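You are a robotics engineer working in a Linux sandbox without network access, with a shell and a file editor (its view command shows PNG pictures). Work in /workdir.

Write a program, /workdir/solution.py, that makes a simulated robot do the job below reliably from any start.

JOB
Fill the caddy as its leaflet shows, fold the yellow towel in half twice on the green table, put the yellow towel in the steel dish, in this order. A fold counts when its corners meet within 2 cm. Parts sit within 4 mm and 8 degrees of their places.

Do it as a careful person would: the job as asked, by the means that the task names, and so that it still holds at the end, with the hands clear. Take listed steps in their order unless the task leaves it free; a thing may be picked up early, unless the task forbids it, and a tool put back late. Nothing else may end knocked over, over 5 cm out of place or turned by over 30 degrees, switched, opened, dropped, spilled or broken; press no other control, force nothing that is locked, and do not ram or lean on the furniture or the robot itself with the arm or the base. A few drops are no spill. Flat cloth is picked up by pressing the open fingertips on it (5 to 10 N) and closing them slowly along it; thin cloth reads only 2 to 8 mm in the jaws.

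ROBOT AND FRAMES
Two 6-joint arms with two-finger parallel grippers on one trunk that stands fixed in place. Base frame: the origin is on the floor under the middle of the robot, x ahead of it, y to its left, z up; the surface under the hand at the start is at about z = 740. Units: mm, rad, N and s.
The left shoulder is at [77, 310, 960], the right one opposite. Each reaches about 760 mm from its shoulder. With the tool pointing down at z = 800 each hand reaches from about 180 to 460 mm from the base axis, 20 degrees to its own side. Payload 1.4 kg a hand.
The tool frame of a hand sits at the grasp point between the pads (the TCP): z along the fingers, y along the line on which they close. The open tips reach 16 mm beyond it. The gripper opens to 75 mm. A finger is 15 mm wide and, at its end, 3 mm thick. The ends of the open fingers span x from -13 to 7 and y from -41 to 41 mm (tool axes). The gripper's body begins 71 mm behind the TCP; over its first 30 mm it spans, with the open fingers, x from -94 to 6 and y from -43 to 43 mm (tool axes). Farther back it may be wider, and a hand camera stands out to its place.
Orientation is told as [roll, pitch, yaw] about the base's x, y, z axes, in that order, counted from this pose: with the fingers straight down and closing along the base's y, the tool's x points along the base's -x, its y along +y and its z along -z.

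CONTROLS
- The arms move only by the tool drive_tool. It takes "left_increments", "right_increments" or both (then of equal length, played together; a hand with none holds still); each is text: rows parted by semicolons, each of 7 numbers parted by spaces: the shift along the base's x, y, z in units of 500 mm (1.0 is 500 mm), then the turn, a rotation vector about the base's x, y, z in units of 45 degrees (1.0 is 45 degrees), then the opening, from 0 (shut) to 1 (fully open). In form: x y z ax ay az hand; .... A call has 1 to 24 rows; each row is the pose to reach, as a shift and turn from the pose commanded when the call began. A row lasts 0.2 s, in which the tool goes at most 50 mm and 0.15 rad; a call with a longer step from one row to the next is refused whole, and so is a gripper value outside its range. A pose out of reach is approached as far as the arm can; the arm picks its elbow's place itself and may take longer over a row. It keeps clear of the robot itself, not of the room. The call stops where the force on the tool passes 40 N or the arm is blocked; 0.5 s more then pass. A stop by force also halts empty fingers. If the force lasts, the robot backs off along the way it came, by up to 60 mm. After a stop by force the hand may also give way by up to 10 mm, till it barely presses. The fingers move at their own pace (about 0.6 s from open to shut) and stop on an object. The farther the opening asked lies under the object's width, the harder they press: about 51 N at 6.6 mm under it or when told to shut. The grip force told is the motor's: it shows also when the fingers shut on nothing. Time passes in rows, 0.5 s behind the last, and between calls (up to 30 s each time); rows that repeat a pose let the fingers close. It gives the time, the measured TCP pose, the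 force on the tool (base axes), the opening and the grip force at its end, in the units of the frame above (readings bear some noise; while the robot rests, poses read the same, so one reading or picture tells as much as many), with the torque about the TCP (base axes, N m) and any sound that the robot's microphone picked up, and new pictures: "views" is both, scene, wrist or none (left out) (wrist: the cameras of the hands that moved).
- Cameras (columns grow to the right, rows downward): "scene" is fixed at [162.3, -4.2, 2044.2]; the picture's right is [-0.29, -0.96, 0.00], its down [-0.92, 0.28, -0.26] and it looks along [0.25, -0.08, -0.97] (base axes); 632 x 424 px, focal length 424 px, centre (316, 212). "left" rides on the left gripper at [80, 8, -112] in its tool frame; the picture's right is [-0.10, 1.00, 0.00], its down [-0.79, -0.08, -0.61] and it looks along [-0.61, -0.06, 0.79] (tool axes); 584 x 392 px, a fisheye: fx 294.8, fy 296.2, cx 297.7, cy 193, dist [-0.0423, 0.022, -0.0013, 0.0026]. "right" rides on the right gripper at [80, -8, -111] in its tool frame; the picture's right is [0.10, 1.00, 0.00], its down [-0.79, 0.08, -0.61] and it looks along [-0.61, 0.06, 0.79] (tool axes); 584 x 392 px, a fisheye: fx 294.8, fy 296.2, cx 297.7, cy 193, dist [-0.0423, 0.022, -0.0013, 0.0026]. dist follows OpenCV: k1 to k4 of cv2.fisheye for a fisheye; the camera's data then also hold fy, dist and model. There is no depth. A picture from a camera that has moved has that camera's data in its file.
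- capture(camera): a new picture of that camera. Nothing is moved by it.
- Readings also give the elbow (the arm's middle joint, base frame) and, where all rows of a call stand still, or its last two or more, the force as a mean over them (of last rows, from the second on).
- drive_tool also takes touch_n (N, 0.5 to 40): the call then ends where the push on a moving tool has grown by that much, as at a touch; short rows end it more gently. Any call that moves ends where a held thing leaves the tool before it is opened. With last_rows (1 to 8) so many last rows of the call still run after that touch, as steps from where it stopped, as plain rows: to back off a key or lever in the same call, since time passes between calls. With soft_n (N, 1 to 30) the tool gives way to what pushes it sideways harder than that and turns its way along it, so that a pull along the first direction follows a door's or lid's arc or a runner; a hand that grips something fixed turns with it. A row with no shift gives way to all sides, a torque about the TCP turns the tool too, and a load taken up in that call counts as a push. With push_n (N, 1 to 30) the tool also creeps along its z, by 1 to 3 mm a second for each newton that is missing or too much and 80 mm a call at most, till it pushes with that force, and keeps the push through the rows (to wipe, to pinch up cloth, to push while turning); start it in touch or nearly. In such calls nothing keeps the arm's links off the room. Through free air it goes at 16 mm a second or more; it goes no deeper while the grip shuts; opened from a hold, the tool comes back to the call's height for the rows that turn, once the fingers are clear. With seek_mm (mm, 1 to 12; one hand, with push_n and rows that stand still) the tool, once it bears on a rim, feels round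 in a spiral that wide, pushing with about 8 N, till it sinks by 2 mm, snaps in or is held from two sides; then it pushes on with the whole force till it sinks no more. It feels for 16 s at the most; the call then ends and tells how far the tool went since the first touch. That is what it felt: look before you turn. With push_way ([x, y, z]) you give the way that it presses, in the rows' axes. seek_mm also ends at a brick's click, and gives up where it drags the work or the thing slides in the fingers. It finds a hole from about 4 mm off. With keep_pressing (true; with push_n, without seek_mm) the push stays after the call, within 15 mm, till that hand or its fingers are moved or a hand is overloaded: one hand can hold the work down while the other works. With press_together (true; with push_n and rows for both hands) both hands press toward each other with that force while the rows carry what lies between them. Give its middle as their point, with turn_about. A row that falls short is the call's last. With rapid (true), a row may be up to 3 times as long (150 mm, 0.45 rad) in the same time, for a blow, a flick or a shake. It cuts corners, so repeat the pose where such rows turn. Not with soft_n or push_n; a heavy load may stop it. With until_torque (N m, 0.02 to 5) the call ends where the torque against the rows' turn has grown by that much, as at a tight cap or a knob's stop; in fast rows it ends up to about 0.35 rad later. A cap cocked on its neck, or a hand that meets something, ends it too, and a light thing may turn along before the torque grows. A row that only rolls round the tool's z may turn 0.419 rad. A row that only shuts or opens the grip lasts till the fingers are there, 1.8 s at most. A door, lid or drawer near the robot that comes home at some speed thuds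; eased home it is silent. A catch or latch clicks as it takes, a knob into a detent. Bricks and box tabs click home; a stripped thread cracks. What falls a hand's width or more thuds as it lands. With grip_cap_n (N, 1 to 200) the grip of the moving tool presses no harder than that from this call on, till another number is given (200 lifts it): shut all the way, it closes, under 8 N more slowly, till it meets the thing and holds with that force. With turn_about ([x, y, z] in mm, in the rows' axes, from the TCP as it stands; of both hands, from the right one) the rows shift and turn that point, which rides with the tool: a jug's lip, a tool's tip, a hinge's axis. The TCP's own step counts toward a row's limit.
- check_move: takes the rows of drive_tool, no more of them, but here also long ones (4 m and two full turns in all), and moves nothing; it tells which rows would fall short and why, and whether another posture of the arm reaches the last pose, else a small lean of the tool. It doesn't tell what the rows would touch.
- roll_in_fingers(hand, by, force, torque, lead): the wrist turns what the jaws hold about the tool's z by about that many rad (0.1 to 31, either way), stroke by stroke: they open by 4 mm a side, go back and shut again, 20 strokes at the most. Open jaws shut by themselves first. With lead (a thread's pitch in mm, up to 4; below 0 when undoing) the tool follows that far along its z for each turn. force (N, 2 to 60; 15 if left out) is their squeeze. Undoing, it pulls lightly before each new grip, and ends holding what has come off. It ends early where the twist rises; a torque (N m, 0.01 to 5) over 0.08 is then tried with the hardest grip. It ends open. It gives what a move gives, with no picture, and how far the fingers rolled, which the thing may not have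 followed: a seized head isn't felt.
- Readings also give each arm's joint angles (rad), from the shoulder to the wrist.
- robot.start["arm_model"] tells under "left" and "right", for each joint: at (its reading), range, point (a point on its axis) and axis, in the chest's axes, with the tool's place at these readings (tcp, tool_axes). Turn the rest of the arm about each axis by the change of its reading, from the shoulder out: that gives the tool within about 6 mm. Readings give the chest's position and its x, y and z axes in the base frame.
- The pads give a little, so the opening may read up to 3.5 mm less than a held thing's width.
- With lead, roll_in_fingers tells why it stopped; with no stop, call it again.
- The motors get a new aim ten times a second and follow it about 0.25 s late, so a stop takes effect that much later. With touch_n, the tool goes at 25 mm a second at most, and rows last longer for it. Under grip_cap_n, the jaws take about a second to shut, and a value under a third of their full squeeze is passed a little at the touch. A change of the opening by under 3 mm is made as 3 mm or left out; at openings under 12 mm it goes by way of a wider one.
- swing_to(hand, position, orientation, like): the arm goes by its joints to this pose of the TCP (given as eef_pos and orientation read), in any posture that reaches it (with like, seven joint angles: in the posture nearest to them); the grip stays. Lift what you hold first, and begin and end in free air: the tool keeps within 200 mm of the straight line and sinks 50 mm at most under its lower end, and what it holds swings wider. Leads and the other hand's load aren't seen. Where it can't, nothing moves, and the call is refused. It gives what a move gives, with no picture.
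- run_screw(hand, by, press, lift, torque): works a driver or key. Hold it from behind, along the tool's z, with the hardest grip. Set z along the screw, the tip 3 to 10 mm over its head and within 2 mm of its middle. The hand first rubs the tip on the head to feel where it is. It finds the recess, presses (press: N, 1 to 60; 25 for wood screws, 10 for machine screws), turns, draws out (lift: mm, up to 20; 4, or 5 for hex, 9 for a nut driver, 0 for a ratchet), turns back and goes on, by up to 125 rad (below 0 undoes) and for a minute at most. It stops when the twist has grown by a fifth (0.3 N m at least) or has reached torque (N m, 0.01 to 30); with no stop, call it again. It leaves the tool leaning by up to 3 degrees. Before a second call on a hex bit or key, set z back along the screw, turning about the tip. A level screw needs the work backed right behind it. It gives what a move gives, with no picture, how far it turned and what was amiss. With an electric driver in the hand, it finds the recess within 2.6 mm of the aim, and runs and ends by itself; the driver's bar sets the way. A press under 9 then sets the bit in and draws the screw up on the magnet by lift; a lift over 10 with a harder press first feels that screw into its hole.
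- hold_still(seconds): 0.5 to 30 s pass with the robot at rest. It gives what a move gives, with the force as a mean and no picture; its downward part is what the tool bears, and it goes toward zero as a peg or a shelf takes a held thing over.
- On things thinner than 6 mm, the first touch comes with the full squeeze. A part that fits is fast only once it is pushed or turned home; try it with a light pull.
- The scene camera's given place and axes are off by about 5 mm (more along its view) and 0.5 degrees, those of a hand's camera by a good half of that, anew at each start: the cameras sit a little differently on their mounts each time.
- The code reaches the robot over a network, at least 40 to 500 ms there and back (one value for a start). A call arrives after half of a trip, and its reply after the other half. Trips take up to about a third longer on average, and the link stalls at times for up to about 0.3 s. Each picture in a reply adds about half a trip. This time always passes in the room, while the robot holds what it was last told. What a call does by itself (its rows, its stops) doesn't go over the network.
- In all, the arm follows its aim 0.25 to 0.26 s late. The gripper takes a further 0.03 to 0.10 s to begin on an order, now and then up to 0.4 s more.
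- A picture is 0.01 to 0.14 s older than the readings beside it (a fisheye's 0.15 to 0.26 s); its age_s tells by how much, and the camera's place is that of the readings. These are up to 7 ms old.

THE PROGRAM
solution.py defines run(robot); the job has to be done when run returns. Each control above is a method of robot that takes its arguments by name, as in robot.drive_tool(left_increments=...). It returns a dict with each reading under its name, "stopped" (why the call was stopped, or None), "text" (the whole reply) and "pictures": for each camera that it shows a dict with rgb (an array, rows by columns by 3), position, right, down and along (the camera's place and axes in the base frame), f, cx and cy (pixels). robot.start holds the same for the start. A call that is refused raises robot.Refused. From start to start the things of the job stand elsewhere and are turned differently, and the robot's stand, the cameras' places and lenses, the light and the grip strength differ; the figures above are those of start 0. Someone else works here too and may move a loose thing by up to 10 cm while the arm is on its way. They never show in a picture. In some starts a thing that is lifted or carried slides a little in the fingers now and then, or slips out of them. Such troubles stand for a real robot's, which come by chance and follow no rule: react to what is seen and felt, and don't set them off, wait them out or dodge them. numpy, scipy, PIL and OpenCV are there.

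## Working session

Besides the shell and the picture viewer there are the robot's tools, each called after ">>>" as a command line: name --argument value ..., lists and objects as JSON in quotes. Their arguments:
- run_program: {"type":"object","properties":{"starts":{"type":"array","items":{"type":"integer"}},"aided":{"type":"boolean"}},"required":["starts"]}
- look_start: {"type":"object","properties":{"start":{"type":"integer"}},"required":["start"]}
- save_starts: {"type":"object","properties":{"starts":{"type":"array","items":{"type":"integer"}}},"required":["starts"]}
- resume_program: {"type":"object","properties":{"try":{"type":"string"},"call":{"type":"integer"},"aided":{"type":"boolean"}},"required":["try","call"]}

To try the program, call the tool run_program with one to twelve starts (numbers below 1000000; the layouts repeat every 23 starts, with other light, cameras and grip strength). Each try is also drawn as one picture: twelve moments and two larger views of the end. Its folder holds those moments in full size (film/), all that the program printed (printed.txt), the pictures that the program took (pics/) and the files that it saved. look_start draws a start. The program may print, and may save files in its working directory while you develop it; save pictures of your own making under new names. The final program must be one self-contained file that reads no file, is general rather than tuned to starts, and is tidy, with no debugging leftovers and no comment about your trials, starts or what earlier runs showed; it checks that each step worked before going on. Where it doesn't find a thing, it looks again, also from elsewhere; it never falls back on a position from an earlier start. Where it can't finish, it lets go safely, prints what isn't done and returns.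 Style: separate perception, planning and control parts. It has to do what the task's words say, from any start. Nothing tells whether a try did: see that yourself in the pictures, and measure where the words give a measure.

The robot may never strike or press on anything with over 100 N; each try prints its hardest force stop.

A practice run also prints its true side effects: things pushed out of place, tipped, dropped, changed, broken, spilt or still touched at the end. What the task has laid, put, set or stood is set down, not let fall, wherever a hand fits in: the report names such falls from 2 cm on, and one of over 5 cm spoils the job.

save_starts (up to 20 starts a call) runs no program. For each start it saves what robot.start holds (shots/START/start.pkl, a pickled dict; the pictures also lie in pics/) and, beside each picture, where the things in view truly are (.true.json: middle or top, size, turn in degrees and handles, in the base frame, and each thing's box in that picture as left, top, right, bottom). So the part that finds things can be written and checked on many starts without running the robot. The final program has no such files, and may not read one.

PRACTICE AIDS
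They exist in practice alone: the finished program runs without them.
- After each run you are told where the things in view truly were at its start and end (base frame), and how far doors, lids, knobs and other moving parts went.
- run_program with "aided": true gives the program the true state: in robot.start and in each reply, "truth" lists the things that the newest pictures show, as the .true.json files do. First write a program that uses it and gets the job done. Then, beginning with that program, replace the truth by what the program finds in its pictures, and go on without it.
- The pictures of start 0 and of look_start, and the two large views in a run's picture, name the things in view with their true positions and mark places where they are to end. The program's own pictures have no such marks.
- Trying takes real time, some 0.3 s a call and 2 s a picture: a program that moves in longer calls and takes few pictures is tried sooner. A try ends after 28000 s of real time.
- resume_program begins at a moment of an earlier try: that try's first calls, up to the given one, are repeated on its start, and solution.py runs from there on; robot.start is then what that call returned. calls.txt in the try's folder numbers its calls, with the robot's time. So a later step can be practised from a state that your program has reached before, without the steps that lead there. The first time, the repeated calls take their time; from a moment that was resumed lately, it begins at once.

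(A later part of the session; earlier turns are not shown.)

>>> run_program --starts '[58,59,60,61,62,63,64,65,66,67,68,69]' --aided true

```text
start 58: the program ran to its end; ended at 944 s after 540 calls; force stops 0; side effects: none; picture: runs/062_start58/film.png
truly, at the start (base frame, mm): wooden caddy middle [295.0, 86.0, 752.0], turned -86.0 degrees; lather bowl middle [332.0, 258.0, 761.0], turned -32.0 degrees; lather brush middle [448.0, 267.0, 785.0], turned 114.0 degrees; wax stick middle [386.0, -142.0, 768.0], turned -139.0 degrees; aftershave flask middle [465.0, -139.0, 785.0], turned -73.0 degrees; talc shaker middle [403.0, 114.0, 777.0], turned -60.0 degrees; beard oil middle [553.0, 252.0, 772.0], turned -27.0 degrees; soap cake middle [475.0, -6.0, 753.0], turned 91.0 degrees; bowl lid middle [482.0, 78.0, 753.0], turned 173.0 degrees; yellow towel middle [452.0, -309.0, 758.0], its own corners [[456.0, -243.0, 743.0], [369.0, -373.0, 747.0], [488.0, -469.0, 743.0], [540.0, -273.0, 743.0]], 33% lying open; green table top [560.0, -250.0, 740.0], turned -90.0 degrees; steel dish top [395.0, -635.0, 744.0], turned -90.0 degrees; label feeder middle [441.0, 730.0, 777.0], turned -90.0 degrees
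truly, at the end (base frame, mm): wooden caddy middle [305.0, 211.0, 752.0], turned -92.0 degrees; lather bowl middle [295.0, 278.0, 768.0], turned -63.0 degrees; lather brush middle [326.0, 215.0, 792.0], turned 58.0 degrees; wax stick middle [275.0, 215.0, 775.0], turned -109.0 degrees; aftershave flask middle [321.0, 165.0, 792.0], turned -48.0 degrees; talc shaker middle [286.0, 125.0, 784.0], turned -91.0 degrees; beard oil middle [271.0, 171.0, 779.0], turned -94.0 degrees; bowl lid middle [296.0, 278.0, 796.0], turned 161.0 degrees; yellow towel middle [402.0, -630.0, 757.0], its own corners [[463.0, -551.0, 787.0], [454.0, -533.0, 747.0], [472.0, -549.0, 748.0], [490.0, -555.0, 751.0]], 28% lying open; green table top [560.0, -250.0, 740.0], turned -90.0 degrees; steel dish top [395.0, -635.0, 744.0], turned -90.0 degrees; steel dish middle [395.0, -635.0, 755.0], turned -90.0 degrees; label feeder middle [441.0, 730.0, 777.0], turned -90.0 degrees
truly, parts that move: mailer right inner wall turns from 90 (shut) to 0 (open) degrees: -0 at the start, -0 to -0 on the way, -0 at the end; mailer right wall top turns from 90 (shut) to 0 (open) degrees: -0 at the start, -0 to -0 on the way, -0 at the end
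round 170 0 
round 193 0 
round 221 0 
round 284 1 pairs [319,24,743][-5,-9,18] [358,-249,743][-8,8,8]
Trying again: the right hand does not get hold of the towel.
round 335 1 pairs [319,25,743][-10,-16,18] [332,-236,743][17,-15,5]
round 384 2 four 2310[325,-232,743] [16,-8,4] [-1,0,9] [19,15,33] max 25
round 423 2 four 1230[454,-533,747] [18,-16,1] [36,-21,4] [9,-18,40] max 42
Trying again: the right hand cannot bring the towel to the dish.
round 434 2 four 1230[454,-533,747] [18,-16,1] [36,-21,4] [9,-18,40] max 42
Trying again: the right hand cannot bring the towel to the dish.
round 446 2 four 1230[454,-533,747] [18,-16,1] [36,-21,4] [9,-18,40] max 42
Trying again: the right hand cannot bring the towel to the dish.
round 455 2 four 1230[454,-533,747] [18,-16,1] [36,-21,4] [9,-18,40] max 42
Trying again: the right hand cannot bring the towel to the dish.
round 464 2 four 1230[454,-533,747] [18,-16,1] [36,-21,4] [9,-18,40] max 42
Trying again: the right hand cannot bring the towel to the dish.
round 473 2 four 1230[454,-533,747] [18,-16,1] [36,-21,4] [9,-18,40] max 42
Trying again: the right hand cannot bring the towel to the dish.
round 482 2 four 1230[454,-533,747] [18,-16,1] [36,-21,4] [9,-18,40] max 42
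Trying again: the right hand cannot bring the towel to the dish.
round 491 2 four 1230[454,-533,747] [18,-16,1] [36,-21,4] [9,-18,40] max 42
Trying again: the right hand cannot bring the towel to the dish.
round 503 2 four 1230[454,-533,747] [18,-16,1] [36,-21,4] [9,-18,40] max 42
Trying again: the right hand cannot bring the towel to the dish.
round 512 2 four 1230[454,-533,747] [18,-16,1] [36,-21,4] [9,-18,40] max 42
Trying again: the right hand cannot bring the towel to the dish.
round 521 2 four 1230[454,-533,747] [18,-16,1] [36,-21,4] [9,-18,40] max 42
Trying again: the right hand cannot bring the towel to the dish.
round 530 2 four 1230[454,-533,747] [18,-16,1] [36,-21,4] [9,-18,40] max 42
Trying again: the right hand cannot bring the towel to the dish.
Giving up: the towel does not come right.
Not done: put the towel in the dish.
540 four 1230[454,-533,747] [18,-16,1] [36,-22,4] [9,-18,40] max 42

start 59: the program ran to its end; ended at 960 s after 564 calls; force stops 0; side effects: none; picture: runs/062_start59/film.png
truly, at the start (base frame, mm): wooden caddy middle [295.0, 181.0, 752.0], turned -94.0 degrees; lather bowl middle [329.0, 352.0, 761.0], turned -151.0 degrees; lather brush middle [489.0, 254.0, 785.0], turned 48.0 degrees; wax stick middle [431.0, 132.0, 768.0], turned 171.0 degrees; aftershave flask middle [526.0, 118.0, 785.0], turned 8.0 degrees; talc shaker middle [429.0, 282.0, 777.0], turned -20.0 degrees; beard oil middle [303.0, -117.0, 772.0], turned 2.0 degrees; soap cake middle [393.0, -43.0, 753.0], turned -17.0 degrees; bowl lid middle [444.0, 361.0, 753.0], turned -124.0 degrees; yellow towel middle [359.0, -212.0, 760.0], its own corners [[375.0, -128.0, 743.0], [247.0, -209.0, 765.0], [309.0, -368.0, 743.0],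 [474.0, -216.0, 743.0]], 35% lying open; green table top [510.0, -150.0, 740.0], turned -90.0 degrees; steel dish top [345.0, -535.0, 744.0], turned -90.0 degrees; steel dish middle [345.0, -535.0, 755.0], turned -90.0 degrees; label feeder middle [391.0, 830.0, 777.0], turned -90.0 degrees
truly, at the end (base frame, mm): wooden caddy middle [303.0, 259.0, 752.0], turned -91.0 degrees; lather brush middle [324.0, 262.0, 792.0], turned 3.0 degrees; wax stick middle [272.0, 265.0, 775.0], turned 170.0 degrees; aftershave flask middle [319.0, 215.0, 792.0], turned -17.0 degrees; talc shaker middle [286.0, 172.0, 784.0], turned -60.0 degrees; beard oil middle [267.0, 220.0, 779.0], turned 26.0 degrees; bowl lid middle [292.0, 325.0, 796.0], turned -144.0 degrees; yellow towel middle [457.0, -173.0, 752.0], its own corners [[606.0, -260.0, 743.0], [391.0, 8.0, 769.0], [291.0, -66.0, 743.0], [519.0, -377.0, 743.0]], 47% lying open; green table top [510.0, -150.0, 740.0], turned -90.0 degrees; steel dish top [345.0, -535.0, 744.0], turned -90.0 degrees; steel dish middle [345.0, -535.0, 755.0], turned -90.0 degrees
round 163 0 
round 180 0 
round 203 0 
round 224 0 
Trying again: the left hand cannot reach the towel's corner.
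round 245 0 
round 267 0 
Trying again: the left hand cannot reach the towel's corner.
round 285 0 
round 320 0 
round 338 0 
round 363 0 
round 384 0 
round 405 0 
round 427 0 
round 449 0 
round 465 0 
Trying again: the towel's corner is not where it was.
round 488 0 
Trying again: the towel's corner is not where it was.
round 500 0 
round 536 0 
Giving up: the towel does not come right.
Not done: fold the towel once, fold the towel a second time, put the towel in the dish.
564 pairs [291,-66,743][228,-311,0] [606,-260,743][-215,268,26]

start 60: the program ran to its end; ended at 978 s after 583 calls; force stops 0; side effects: none; picture: runs/062_start60/film.png
truly, at the start (base frame, mm): wooden caddy middle [201.0, -19.0, 752.0], turned 96.0 degrees; lather bowl middle [320.0, 158.0, 761.0], turned 25.0 degrees; lather brush middle [344.0, 312.0, 785.0], turned -39.0 degrees; wax stick middle [240.0, 292.0, 768.0], turned -128.0 degrees; aftershave flask middle [471.0, 215.0, 785.0], turned 92.0 degrees; talc shaker middle [400.0, 38.0, 777.0], turned 2.0 degrees; beard oil middle [481.0, 153.0, 772.0], turned -158.0 degrees; soap cake middle [487.0, 40.0, 753.0], turned 115.0 degrees; bowl lid middle [471.0, 341.0, 753.0], turned -55.0 degrees; yellow towel middle [356.0, -201.0, 762.0], its own corners [[370.0, -135.0, 743.0], [262.0, -251.0, 749.0], [379.0, -366.0, 743.0], [443.0, -157.0, 743.0]], 31% lying open; green table top [460.0, -150.0, 740.0], turned -90.0 degrees; steel dish top [295.0, -535.0, 744.0], turned -90.0 degrees; caddy leaflet middle [658.0, 73.0, 873.0], turned -88.0 degrees; steel dish middle [295.0, -535.0, 755.0], turned -90.0 degrees
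truly, at the end (base frame, mm): wooden caddy middle [229.0, 266.0, 752.0], turned 94.0 degrees; lather bowl middle [245.0, 201.0, 768.0], turned -10.0 degrees; lather brush middle [210.0, 260.0, 792.0], turned -105.0 degrees; wax stick middle [260.0, 263.0, 775.0], turned -152.0 degrees; aftershave flask middle [208.0, 309.0, 792.0], turned 29.0 degrees; talc shaker middle [240.0, 353.0, 784.0], turned -10.0 degrees; beard oil middle [260.0, 309.0, 779.0], turned 155.0 degrees; bowl lid middle [245.0, 200.0, 796.0], turned -123.0 degrees; yellow towel middle [425.0, 33.0, 754.0], its own corners [[544.0, 169.0, 746.0], [290.0, 64.0, 757.0], [409.0, 167.0, 748.0], [454.0, -68.0, 743.0]], 42% lying open; green table top [460.0, -150.0, 740.0], turned -90.0 degrees; steel dish top [295.0, -535.0, 744.0], turned -90.0 degrees; caddy leaflet middle [658.0, 73.0, 873.0], turned -88.0 degrees
round 183 0 
round 213 0 
round 233 0 
round 258 0 
round 286 0 
Trying again: there is no room to lay the towel out.
round 320 0 
Trying again: there is no room to lay the towel out.
round 355 0 
round 385 0 
Trying again: there is no room to lay the towel out.
round 421 0 
Trying again: there is no room to lay the towel out.
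round 456 0 
round 479 0 
Trying again: the towel's corner is not where it was.
round 488 0 
Trying again: there is no room to lay the towel out.
round 516 0 
Trying again: the towel's corner is not where it was.
round 526 0 
round 548 0 
Trying again: there is no room to lay the towel out.
CAPPED
583 pairs [544,169,746][-254,-105,11] [454,-68,743][-45,235,5]

start 61: the program ran to its end; ended at 1021 s after 617 calls; force stops 0; side effects: none; picture: runs/062_start61/film.png
truly, at the start (base frame, mm): wooden caddy middle [374.0, 253.0, 752.0], turned -79.0 degrees; lather bowl middle [343.0, 448.0, 761.0], turned 41.0 degrees; lather brush middle [421.0, 66.0, 785.0], turned 125.0 degrees; wax stick middle [521.0, 258.0, 768.0], turned 171.0 degrees; aftershave flask middle [526.0, 46.0, 785.0], turned -23.0 degrees; talc shaker middle [635.0, 168.0, 777.0], turned -42.0 degrees; beard oil middle [583.0, 418.0, 772.0], turned -24.0 degrees; soap cake middle [613.0, 253.0, 753.0], turned 76.0 degrees; bowl lid middle [503.0, 383.0, 753.0], turned 168.0 degrees; yellow towel middle [436.0, -116.0, 759.0], its own corners [[441.0, -46.0, 743.0], [350.0, -176.0, 748.0], [481.0, -281.0, 743.0], [525.0, -76.0, 743.0]], 34% lying open; green table top [560.0, -100.0, 740.0], turned -90.0 degrees; steel dish top [395.0, -485.0, 744.0], turned -90.0 degrees
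truly, at the end (base frame, mm): wooden caddy middle [372.0, 268.0, 752.0], turned -82.0 degrees; lather brush middle [391.0, 274.0, 792.0], turned 104.0 degrees; wax stick middle [341.0, 268.0, 775.0], turned 163.0 degrees; aftershave flask middle [395.0, 227.0, 792.0], turned -26.0 degrees; talc shaker middle [367.0, 180.0, 784.0], turned -55.0 degrees; beard oil middle [344.0, 222.0, 779.0], turned -13.0 degrees; bowl lid middle [351.0, 332.0, 796.0], turned 158.0 degrees; yellow towel middle [386.0, -484.0, 756.0], its own corners [[290.0, -546.0, 758.0], [289.0, -560.0, 752.0], [304.0, -556.0, 747.0], [292.0, -533.0, 747.0]], 27% lying open; green table top [560.0, -100.0, 740.0], turned -90.0 degrees; steel dish top [395.0, -485.0, 744.0], turned -90.0 degrees; steel dish middle [395.0, -485.0, 755.0], turned -90.0 degrees
round 174 0 
round 192 0 
round 230 0 
round 260 0 
Trying again: the right hand cannot reach the towel's corner.
round 269 0 
round 285 0 
round 310 0 
round 327 0 
Trying again: the towel's corner is not where it was.
round 337 0 
round 372 0 
round 401 0 
round 426 0 
round 464 0 
round 526 1 pairs [350,84,743][-6,-9,4] [327,-189,743][3,-1,9]
round 577 2 four 3210[329,-205,743] [3,-2,5] [0,-8,13] [3,6,23] max 15
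round 613 2 four 3210[292,-533,747] [13,-23,0] [-2,-27,5] [-2,-13,11] max 27
Done.
617 four 3210[292,-533,747] [12,-23,0] [-3,-27,5] [-2,-13,11] max 27

start 62: the program ran to its end; ended at 1032 s after 615 calls; force stops 0; side effects: none; picture: runs/062_start62/film.png
truly, at the start (base frame, mm): wooden caddy middle [343.0, 300.0, 752.0], turned -99.0 degrees; lather bowl middle [453.0, 485.0, 761.0], turned 120.0 degrees; lather brush middle [513.0, 222.0, 785.0], turned -112.0 degrees; wax stick middle [617.0, 62.0, 768.0], turned 41.0 degrees; aftershave flask middle [581.0, 125.0, 785.0], turned 159.0 degrees; talc shaker middle [538.0, 483.0, 777.0], turned -149.0 degrees; beard oil middle [621.0, 320.0, 772.0], turned 56.0 degrees; soap cake middle [485.0, 286.0, 753.0], turned 12.0 degrees; bowl lid middle [476.0, 384.0, 753.0], turned -8.0 degrees; yellow towel middle [498.0, -118.0, 758.0], its own corners [[487.0, -35.0, 759.0], [389.0, -146.0, 749.0], [490.0, -291.0, 743.0], [566.0, -112.0, 745.0]], 37% lying open; green table top [610.0, -50.0, 740.0], turned -90.0 degrees; steel dish top [445.0, -435.0, 744.0], turned -90.0 degrees
truly, at the end (base frame, mm): wooden caddy middle [343.0, 300.0, 752.0], turned -99.0 degrees; lather bowl middle [341.0, 368.0, 768.0], turned 109.0 degrees; lather brush middle [364.0, 302.0, 792.0], turned -57.0 degrees; wax stick middle [313.0, 308.0, 775.0], turned 80.0 degrees; aftershave flask middle [353.0, 254.0, 792.0], turned -163.0 degrees; talc shaker middle [313.0, 217.0, 784.0], turned 173.0 degrees; beard oil middle [302.0, 265.0, 779.0], turned 106.0 degrees; bowl lid middle [342.0, 368.0, 796.0], turned -6.0 degrees; yellow towel middle [419.0, -459.0, 760.0], its own corners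 [[313.0, -496.0, 750.0], [309.0, -489.0, 751.0], [308.0, -485.0, 756.0], [327.0, -472.0, 771.0]], 26% lying open; green table top [610.0, -50.0, 740.0], turned -90.0 degrees; steel dish top [445.0, -435.0, 744.0], turned -90.0 degrees; steel dish middle [445.0, -435.0, 755.0], turned -90.0 degrees
Trying again: the wax is not where it was.
round 174 0 
round 197 0 
Trying again: the towel's corner is not where it was.
round 209 0 
Trying again: the towel's corner is not where it was.
round 218 0 
Trying again: the towel's corner is not where it was.
round 227 0 
round 243 0 
round 263 0 
round 284 0 
round 322 0 
round 366 0 
round 432 1 pairs [298,78,743][15,19,0] [296,-181,744][1,0,12]
Trying again: the left hand does not get hold of the towel.
round 496 1 pairs [284,75,743][18,12,0] [296,-182,743][5,-1,13]
round 546 2 four 0123[295,-183,743] [3,0,8] [-6,4,13] [12,18,25] max 23
round 582 2 four 0123[313,-496,750] [-4,7,1] [-6,11,6] [13,25,21] max 28
Trying again: the right hand cannot bring the towel to the dish.
round 594 2 four 0123[313,-496,750] [-4,7,1] [-6,11,6] [13,25,21] max 28
Trying again: the right hand cannot bring the towel to the dish.
round 603 2 four 0123[313,-496,750] [-4,7,1] [-6,11,6] [13,25,21] max 28
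Trying again: the right hand cannot bring the towel to the dish.
round 612 2 four 0123[313,-496,750] [-4,7,1] [-6,11,6] [13,25,21] max 28
Trying again: no corner of the towel can be taken.
CAPPED
615 four 0123[313,-496,750] [-4,7,1] [-5,11,6] [14,24,21] max 28

start 63: the program ran to its end; ended at 873 s after 477 calls; force stops 0; side effects: none; picture: runs/062_start63/film.png
truly, at the start (base frame, mm): wooden caddy middle [381.0, -35.0, 752.0], turned -87.0 degrees; lather bowl middle [511.0, 116.0, 761.0], turned -164.0 degrees; lather brush middle [507.0, 44.0, 785.0], turned 5.0 degrees; wax stick middle [591.0, 170.0, 768.0], turned 122.0 degrees; aftershave flask middle [585.0, 37.0, 785.0], turned -54.0 degrees; talc shaker middle [350.0, 304.0, 777.0], turned 86.0 degrees; beard oil middle [383.0, 142.0, 772.0], turned 6.0 degrees; soap cake middle [489.0, -97.0, 753.0], turned -133.0 degrees; bowl lid middle [558.0, 279.0, 753.0], turned -129.0 degrees; yellow towel middle [474.0, -293.0, 758.0], its own corners [[482.0, -204.0, 749.0], [371.0, -317.0, 748.0], [458.0, -457.0, 743.0], [583.0, -288.0, 743.0]], 34% lying open; green table top [560.0, -250.0, 740.0], turned -90.0 degrees; steel dish top [395.0, -635.0, 744.0], turned -90.0 degrees; label feeder middle [441.0, 730.0, 777.0], turned -90.0 degrees
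truly, at the end (base frame, mm): wooden caddy middle [384.0, 204.0, 752.0], turned -91.0 degrees; lather bowl middle [372.0, 271.0, 768.0], turned -127.0 degrees; lather brush middle [403.0, 208.0, 792.0], turned -13.0 degrees; wax stick middle [353.0, 209.0, 775.0], turned 82.0 degrees; aftershave flask middle [400.0, 160.0, 792.0], turned -109.0 degrees; talc shaker middle [366.0, 118.0, 784.0], turned 27.0 degrees; beard oil middle [348.0, 164.0, 779.0], turned -25.0 degrees; bowl lid middle [372.0, 271.0, 796.0], turned -173.0 degrees; yellow towel middle [348.0, -73.0, 748.0], its own corners [[292.0, 66.0, 756.0], [327.0, 67.0, 743.0], [241.0, -185.0, 743.0], [257.0, -192.0, 754.0]], 47% lying open; green table top [560.0, -250.0, 740.0], turned -90.0 degrees; steel dish top [395.0, -635.0, 744.0], turned -90.0 degrees; steel dish middle [395.0, -635.0, 755.0], turned -90.0 degrees; label feeder middle [441.0, 730.0, 777.0], turned -90.0 degrees
truly, parts that move: mailer right inner wall turns from 90 (shut) to 0 (open) degrees: -0 at the start, -0 to -0 on the way, -0 at the end; mailer right wall top turns from 90 (shut) to 0 (open) degrees: -0 at the start, -0 to -0 on the way, -0 at the end
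round 177 0 
round 199 0 
round 224 0 
round 263 0 
round 328 1 pairs [323,66,743][-32,-4,14] [323,-201,743][-26,-1,24]
Trying again: the right hand does not get hold of the towel.
round 379 1 pairs [324,65,743][-34,-3,13] [261,-192,743][11,-7,17]
Trying again: the towel's corner is not where it was.
round 403 1 pairs [327,67,743][-35,-2,13] [241,-185,743][16,-6,11]
Trying again: the right hand cannot reach the towel's corner.
round 409 1 pairs [327,67,743][-35,-2,13] [241,-185,743][16,-6,11]
Trying again: the right hand cannot reach the towel's corner.
round 415 1 pairs [327,67,743][-35,-2,13] [241,-185,743][16,-6,11]
Trying again: the right hand cannot reach the towel's corner.
round 421 1 pairs [327,67,743][-35,-2,13] [241,-185,743][16,-6,11]
Trying again: the right hand cannot reach the towel's corner.
round 427 1 pairs [327,67,743][-35,-2,13] [241,-185,743][16,-6,11]
Trying again: the right hand cannot reach the towel's corner.
round 433 1 pairs [327,67,743][-35,-2,13] [241,-185,743][16,-6,11]
Trying again: the right hand cannot reach the towel's corner.
round 439 1 pairs [327,67,743][-35,-2,13] [241,-185,743][16,-6,11]
Trying again: the right hand cannot reach the towel's corner.
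round 445 1 pairs [327,67,743][-35,-2,13] [241,-185,743][16,-6,11]
Trying again: the right hand cannot reach the towel's corner.
round 451 1 pairs [327,67,743][-35,-2,13] [241,-185,743][16,-6,11]
Trying again: the right hand cannot reach the towel's corner.
round 457 1 pairs [327,67,743][-35,-2,13] [241,-185,743][16,-6,11]
Trying again: the right hand cannot reach the towel's corner.
round 463 1 pairs [327,67,743][-35,-2,13] [241,-185,743][16,-6,11]
Trying again: the right hand cannot reach the towel's corner.
round 469 1 pairs [327,67,743][-35,-2,13] [241,-185,743][16,-6,11]
Trying again: the right hand cannot reach the towel's corner.
Giving up: the towel does not come right.
Not done: fold the towel a second time, put the towel in the dish.
477 pairs [327,67,743][-35,-1,13] [241,-185,743][16,-7,11]

start 64: the program ran to its end; ended at 991 s after 626 calls; force stops 1, the hardest at 40 N; side effects: none; picture: runs/062_start64/film.png
truly, at the start (base frame, mm): wooden caddy middle [363.0, 275.0, 752.0], turned -94.0 degrees; lather bowl middle [385.0, 475.0, 761.0], turned -1.0 degrees; lather brush middle [382.0, 99.0, 785.0], turned -61.0 degrees; wax stick middle [587.0, 254.0, 768.0], turned -68.0 degrees; aftershave flask middle [584.0, 383.0, 785.0], turned -60.0 degrees; talc shaker middle [458.0, 382.0, 777.0], turned -14.0 degrees; beard oil middle [489.0, 189.0, 772.0], turned 61.0 degrees; soap cake middle [456.0, 113.0, 753.0], turned -165.0 degrees; bowl lid middle [554.0, 477.0, 753.0], turned -31.0 degrees; yellow towel middle [507.0, -69.0, 760.0], its own corners [[478.0, 16.0, 743.0], [418.0, -129.0, 748.0], [547.0, -229.0, 743.0], [587.0, -39.0, 743.0]], 33% lying open; green table top [560.0, -50.0, 740.0], turned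 -90.0 degrees; steel dish top [395.0, -435.0, 744.0], turned -90.0 degrees
truly, at the end (base frame, mm): wooden caddy middle [363.0, 275.0, 752.0], turned -94.0 degrees; lather bowl middle [355.0, 342.0, 768.0], turned -21.0 degrees; lather brush middle [382.0, 278.0, 792.0], turned 13.0 degrees; wax stick middle [332.0, 282.0, 775.0], turned -66.0 degrees; aftershave flask middle [377.0, 231.0, 792.0], turned -111.0 degrees; talc shaker middle [340.0, 189.0, 784.0], turned -48.0 degrees; beard oil middle [325.0, 237.0, 779.0], turned 62.0 degrees; bowl lid middle [355.0, 342.0, 796.0], turned -42.0 degrees; yellow towel middle [402.0, -135.0, 753.0], its own corners [[286.0, -171.0, 753.0], [303.0, -161.0, 766.0], [308.0, -175.0, 743.0], [299.0, -186.0, 746.0]], 27% lying open; green table top [560.0, -50.0, 740.0], turned -90.0 degrees; steel dish middle [395.0, -435.0, 755.0], turned -90.0 degrees
round 154 0 
round 178 0 
round 200 0 
round 225 0 
Trying again: the hem's other corner does not lie free.
round 254 0 
round 289 0 
round 319 0 
round 345 0 
round 371 0 
round 443 1 pairs [321,88,743][3,-8,6] [285,-187,743][-2,8,10]
round 498 1 pairs [346,85,743][-14,-10,1] [304,-189,743][-9,3,10]
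round 549 2 four 2301[300,-181,743] [-10,0,7] [-10,8,15] [10,14,24] max 25
Trying again: the right hand does not get hold of all the layers.
round 588 2 four 2301[305,-175,743] [-9,-2,5] [-21,7,9] [2,6,24] max 23
Trying again: the right hand does not get hold of all the layers.
CAPPED
626 four 2301[308,-175,743] [-9,-11,3] [-22,4,10] [-5,14,23] max 25

start 65: the program ran to its end; ended at 576 s after 346 calls; force stops 0; side effects: none; picture: runs/062_start65/film.png
truly, at the start (base frame, mm): wooden caddy middle [300.0, 267.0, 752.0], turned -77.0 degrees; lather bowl middle [355.0, 507.0, 761.0], turned 136.0 degrees; lather brush middle [576.0, 234.0, 785.0], turned -72.0 degrees; wax stick middle [585.0, 124.0, 768.0], turned 155.0 degrees; aftershave flask middle [536.0, 348.0, 785.0], turned 148.0 degrees; talc shaker middle [576.0, 468.0, 777.0], turned -25.0 degrees; beard oil middle [578.0, 66.0, 772.0], turned 171.0 degrees; soap cake middle [460.0, 545.0, 753.0], turned -144.0 degrees; bowl lid middle [451.0, 357.0, 753.0], turned 177.0 degrees; yellow towel middle [523.0, -22.0, 758.0], its own corners [[524.0, 49.0, 743.0], [439.0, -87.0, 748.0], [570.0, -183.0, 743.0], [609.0, 15.0, 743.0]], 35% lying open; green table top [560.0, 0.0, 740.0], turned -90.0 degrees; steel dish top [395.0, -385.0, 744.0], turned -90.0 degrees; steel dish middle [395.0, -385.0, 755.0], turned -90.0 degrees
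truly, at the end (base frame, mm): wooden caddy middle [300.0, 267.0, 752.0], turned -77.0 degrees; lather brush middle [320.0, 275.0, 792.0], turned -85.0 degrees; wax stick middle [270.0, 265.0, 775.0], turned 104.0 degrees; aftershave flask middle [328.0, 227.0, 792.0], turned 113.0 degrees; talc shaker middle [304.0, 179.0, 784.0], turned -84.0 degrees; beard oil middle [276.0, 220.0, 779.0], turned 130.0 degrees; bowl lid middle [274.0, 328.0, 796.0], turned 147.0 degrees; yellow towel middle [384.0, -384.0, 757.0], its own corners [[294.0, -456.0, 759.0], [310.0, -471.0, 748.0], [312.0, -461.0, 747.0], [288.0, -447.0, 747.0]], 27% lying open; green table top [560.0, 0.0, 740.0], turned -90.0 degrees; steel dish top [395.0, -385.0, 744.0], turned -90.0 degrees; steel dish middle [395.0, -385.0, 755.0], turned -90.0 degrees
round 154 0 
round 177 0 
round 201 0 
round 260 1 pairs [278,65,743][2,-8,14] [316,-209,743][1,4,11]
round 306 2 four 3210[313,-209,743] [2,1,6] [7,-11,8] [1,6,29] max 18
round 342 2 four 3210[288,-447,747] [24,-15,0] [21,-25,1] [6,-9,12] max 33
Done.
346 four 3210[288,-447,747] [24,-14,0] [22,-24,1] [6,-9,12] max 33

start 66: the program ran to its end; ended at 830 s after 419 calls; force stops 0; side effects: none; picture: runs/062_start66/film.png
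truly, at the start (base frame, mm): wooden caddy middle [281.0, 131.0, 752.0], turned -91.0 degrees; lather bowl middle [632.0, 150.0, 761.0], turned 4.0 degrees; lather brush middle [424.0, -7.0, 785.0], turned -164.0 degrees; wax stick middle [628.0, -31.0, 768.0], turned 149.0 degrees; aftershave flask middle [424.0, 231.0, 785.0], turned -164.0 degrees; talc shaker middle [607.0, 38.0, 777.0], turned -172.0 degrees; beard oil middle [350.0, 280.0, 772.0], turned -172.0 degrees; soap cake middle [468.0, 95.0, 753.0], turned 67.0 degrees; bowl lid middle [627.0, 366.0, 753.0], turned -85.0 degrees; yellow towel middle [418.0, -132.0, 758.0], its own corners [[415.0, -70.0, 743.0], [340.0, -211.0, 749.0], [490.0, -287.0, 743.0], [500.0, -80.0, 743.0]], 35% lying open; green table top [560.0, -150.0, 740.0], turned -90.0 degrees; steel dish top [395.0, -535.0, 744.0], turned -90.0 degrees
truly, at the end (base frame, mm): wooden caddy middle [287.0, 263.0, 752.0], turned -91.0 degrees; lather brush middle [308.0, 266.0, 792.0], turned -174.0 degrees; wax stick middle [257.0, 267.0, 775.0], turned -154.0 degrees; aftershave flask middle [304.0, 220.0, 792.0], turned 164.0 degrees; talc shaker middle [271.0, 177.0, 784.0], turned 146.0 degrees; beard oil middle [253.0, 223.0, 779.0], turned 142.0 degrees; bowl lid middle [277.0, 330.0, 796.0], turned -165.0 degrees; yellow towel middle [370.0, -549.0, 757.0], its own corners [[274.0, -582.0, 766.0], [274.0, -613.0, 757.0], [279.0, -604.0, 752.0], [267.0, -604.0, 747.0]], 26% lying open; green table top [560.0, -150.0, 740.0], turned -90.0 degrees; steel dish top [395.0, -535.0, 744.0], turned -90.0 degrees; steel dish middle [395.0, -535.0, 755.0], turned -90.0 degrees; label feeder middle [441.0, 830.0, 777.0], turned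 -90.0 degrees
round 165 0 
round 187 0 
round 213 0 
round 271 1 pairs [298,87,743][0,-10,18] [306,-189,743][-1,6,6]
round 325 1 pairs [314,88,743][-11,-4,17] [299,-187,743][-1,-1,9]
round 375 2 four 3210[297,-185,743] [-1,0,6] [-2,-10,9] [2,20,21] max 30
round 412 2 four 3210[267,-604,747] [12,-1,5] [7,-9,10] [8,22,19] max 31
Done.
419 four 3210[267,-604,747] [12,0,5] [7,-9,10] [7,22,19] max 31

start 67: the program ran to its end; ended at 627 s after 377 calls; force stops 0; side effects: none; picture: runs/062_start67/film.png
truly, at the start (base frame, mm): wooden caddy middle [292.0, 138.0, 752.0], turned -81.0 degrees; lather bowl middle [388.0, 316.0, 761.0], turned 86.0 degrees; lather brush middle [448.0, 121.0, 785.0], turned 49.0 degrees; wax stick middle [407.0, 28.0, 768.0], turned 94.0 degrees; aftershave flask middle [590.0, 125.0, 785.0], turned 165.0 degrees; talc shaker middle [536.0, 60.0, 777.0], turned -19.0 degrees; beard oil middle [608.0, 265.0, 772.0], turned -174.0 degrees; soap cake middle [510.0, 186.0, 753.0], turned -7.0 degrees; bowl lid middle [531.0, 268.0, 753.0], turned -59.0 degrees; yellow towel middle [463.0, -144.0, 759.0], its own corners [[495.0, -80.0, 743.0], [361.0, -169.0, 752.0], [439.0, -304.0, 743.0], [578.0, -139.0, 745.0]], 33% lying open; green table top [560.0, -150.0, 740.0], turned -90.0 degrees; steel dish top [395.0, -535.0, 744.0], turned -90.0 degrees; steel dish middle [395.0, -535.0, 755.0], turned -90.0 degrees
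truly, at the end (base frame, mm): wooden caddy middle [299.0, 266.0, 752.0], turned -91.0 degrees; lather bowl middle [288.0, 332.0, 768.0], turned 42.0 degrees; lather brush middle [319.0, 269.0, 792.0], turned 16.0 degrees; wax stick middle [270.0, 270.0, 775.0], turned 106.0 degrees; aftershave flask middle [316.0, 223.0, 792.0], turned 139.0 degrees; talc shaker middle [281.0, 180.0, 784.0], turned -50.0 degrees; beard oil middle [264.0, 226.0, 779.0], turned 103.0 degrees; bowl lid middle [288.0, 332.0, 796.0], turned -91.0 degrees; yellow towel middle [378.0, -554.0, 756.0], its own corners [[274.0, -583.0, 774.0], [270.0, -599.0, 752.0], [285.0, -605.0, 752.0], [271.0, -597.0, 747.0]], 27% lying open; green table top [560.0, -150.0, 740.0], turned -90.0 degrees; steel dish top [395.0, -535.0, 744.0], turned -90.0 degrees; steel dish middle [395.0, -535.0, 755.0], turned -90.0 degrees; label feeder middle [441.0, 830.0, 777.0], turned -90.0 degrees
round 176 0 
round 195 0 
round 221 0 
round 283 1 pairs [307,79,743][-2,-11,12] [301,-197,743][5,-5,9]
round 334 2 four 3210[296,-189,744] [6,-4,3] [2,-4,9] [8,10,24] max 15
round 370 2 four 3120[271,-597,747] [-1,-2,5] [14,-8,5] [3,14,27] max 25
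Done.
377 four 3120[271,-597,747] [-1,-2,5] [14,-8,5] [3,14,27] max 25

start 68: the program ran to its end; ended at 800 s after 485 calls; force stops 0; side effects: none; picture: runs/062_start68/film.png
truly, at the start (base frame, mm): wooden caddy middle [292.0, 184.0, 752.0], turned -94.0 degrees; lather bowl middle [426.0, 239.0, 761.0], turned -109.0 degrees; lather brush middle [295.0, 348.0, 785.0], turned 107.0 degrees; wax stick middle [540.0, 314.0, 768.0], turned -31.0 degrees; aftershave flask middle [548.0, 180.0, 785.0], turned 121.0 degrees; talc shaker middle [604.0, 252.0, 777.0], turned -4.0 degrees; beard oil middle [400.0, -28.0, 772.0], turned 95.0 degrees; soap cake middle [496.0, 65.0, 753.0], turned -105.0 degrees; bowl lid middle [519.0, 379.0, 753.0], turned 173.0 degrees; yellow towel middle [501.0, -202.0, 758.0], its own corners [[474.0, -119.0, 756.0], [400.0, -251.0, 749.0], [522.0, -372.0, 743.0], [581.0, -184.0, 743.0]], 38% lying open; green table top [560.0, -150.0, 740.0], turned -90.0 degrees; steel dish top [395.0, -535.0, 744.0], turned -90.0 degrees
truly, at the end (base frame, mm): wooden caddy middle [297.0, 267.0, 752.0], turned -90.0 degrees; lather brush middle [316.0, 271.0, 792.0], turned 30.0 degrees; aftershave flask middle [314.0, 224.0, 792.0], turned 90.0 degrees; talc shaker middle [280.0, 180.0, 784.0], turned -68.0 degrees; beard oil middle [262.0, 226.0, 779.0], turned 90.0 degrees; bowl lid middle [285.0, 332.0, 796.0], turned 155.0 degrees; yellow towel middle [404.0, -532.0, 758.0], its own corners [[494.0, -457.0, 755.0], [514.0, -475.0, 762.0], [472.0, -472.0, 747.0], [481.0, -460.0, 750.0]], 28% lying open; green table top [560.0, -150.0, 740.0], turned -90.0 degrees; steel dish top [395.0, -535.0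, 744.0], turned -90.0 degrees; steel dish middle [395.0, -535.0, 755.0], turned -90.0 degrees; label feeder middle [441.0, 830.0, 777.0], turned -90.0 degrees
round 178 0 
round 201 0 
Trying again: the left hand cannot reach the towel's corner.
round 225 0 
round 242 0 
round 263 0 
round 288 0 
round 329 0 
round 394 1 pairs [345,98,743][-3,-12,9] [309,-176,743][4,1,10]
round 445 2 four 2301[306,-166,743] [4,-2,6] [6,-9,12] [7,7,30] max 16
round 481 2 four 2301[472,-472,747] [9,12,3] [22,14,8] [42,-4,15] max 42
Done.
485 four 2301[472,-472,747] [9,12,3] [22,15,8] [42,-3,15] max 42

start 69: the program ran to its end; ended at 993 s after 573 calls; force stops 0; side effects: none; picture: runs/062_start69/film.png
truly, at the start (base frame, mm): wooden caddy middle [334.0, 148.0, 752.0], turned -96.0 degrees; lather bowl middle [417.0, 372.0, 761.0], turned -16.0 degrees; lather brush middle [556.0, 194.0, 785.0], turned 5.0 degrees; wax stick middle [612.0, -77.0, 768.0], turned -128.0 degrees; aftershave flask middle [515.0, 263.0, 785.0], turned 12.0 degrees; talc shaker middle [639.0, 294.0, 777.0], turned -107.0 degrees; beard oil middle [645.0, 29.0, 772.0], turned 129.0 degrees; soap cake middle [424.0, -49.0, 753.0], turned 31.0 degrees; bowl lid middle [453.0, 175.0, 753.0], turned -81.0 degrees; yellow towel middle [457.0, -196.0, 761.0], its own corners [[446.0, -113.0, 746.0], [368.0, -255.0, 748.0], [489.0, -355.0, 743.0], [538.0, -161.0, 743.0]], 32% lying open; green table top [610.0, -150.0, 740.0], turned -90.0 degrees; steel dish top [445.0, -535.0, 744.0], turned -90.0 degrees
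truly, at the end (base frame, mm): wooden caddy middle [343.0, 262.0, 752.0], turned -91.0 degrees; lather bowl middle [331.0, 329.0, 768.0], turned -40.0 degrees; lather brush middle [363.0, 266.0, 792.0], turned -35.0 degrees; wax stick middle [314.0, 266.0, 775.0], turned -84.0 degrees; aftershave flask middle [359.0, 219.0, 792.0], turned -28.0 degrees; talc shaker middle [325.0, 177.0, 784.0], turned -145.0 degrees; beard oil middle [309.0, 221.0, 779.0], turned 165.0 degrees; bowl lid middle [332.0, 329.0, 796.0], turned -76.0 degrees; yellow towel middle [599.0, -64.0, 757.0], its own corners [[689.0, -198.0, 747.0], [679.0, -25.0, 743.0], [507.0, -38.0, 749.0], [613.0, -122.0, 742.0]], 32% lying open; green table top [610.0, -150.0, 740.0], turned -90.0 degrees; steel dish top [436.0, -547.0, 744.0], turned -91.0 degrees; caddy leaflet middle [818.0, 106.0, 873.0], turned -96.0 degrees; steel dish middle [436.0, -547.0, 755.0], turned -91.0 degrees
Trying again: the oil is not where it was.
round 179 0 
round 199 0 
round 224 0 
round 251 0 
round 268 0 
round 291 0 
Trying again: the towel's corner is not where it was.
round 313 0 
round 349 0 
round 377 0 
Trying again: the left hand cannot reach the towel's corner.
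round 402 0 
round 427 0 
round 442 0 
round 459 0 
round 481 0 
round 502 0 
Trying again: the towel's corner is not where it was.
round 524 0 
round 540 0 
CAPPED
573 pairs [613,-122,742][-106,84,7] [679,-25,743][10,-173,4]
```

```bash
cd /workdir; cat w/tops.py; for s in 58 59 60 61 62 63; do :; done; python w/tops.py '062_start59' 0.8; cp w/a.png w/b59.png; python w/tops.py '062_start60' 0.8; cp w/a.png w/b60.png; python w/tops.py '062_start69' 0.8; cp w/a.png w/b69.png; python - <<'E'
import cv2,numpy as np
ims=[cv2.imread(f'/workdir/w/b{k}.png') for k in (59,60,69)]; w=max(i.shape[1] for i in ims)
cv2.imwrite('/workdir/w/a.png',np.vstack([np.pad(i,((0,0),(0,w-i.shape[1]),(0,0))) for i in ims]))
E
```

```text
import sys,glob; sys.path.insert(0,'/workdir/w'); from mont import mont
import numpy as np
runs=sorted(glob.glob(f'/workdir/runs/{sys.argv[1]}*')); sc=float(sys.argv[2]) if len(sys.argv)>2 else .75
F=[sorted(glob.glob(r+'/top_*.png')) for r in runs]; n=max(map(len,F)); ims=[];lab=[]
for r,f in zip(runs,F):
    ims+=f+[np.zeros((9,9,3),np.uint8)]*(n-len(f)); lab+=[r.split('start')[-1]+' '+x.split('top_')[-1][:-4] for x in f]+['']*(n-len(f))
cols=n*max(1,int(1900/(260*sc*n))) if n*260*sc<1900 else int(1900/(260*sc))
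mont(ims,cols,'/workdir/w/a.png',scale=sc,labels=lab)
```

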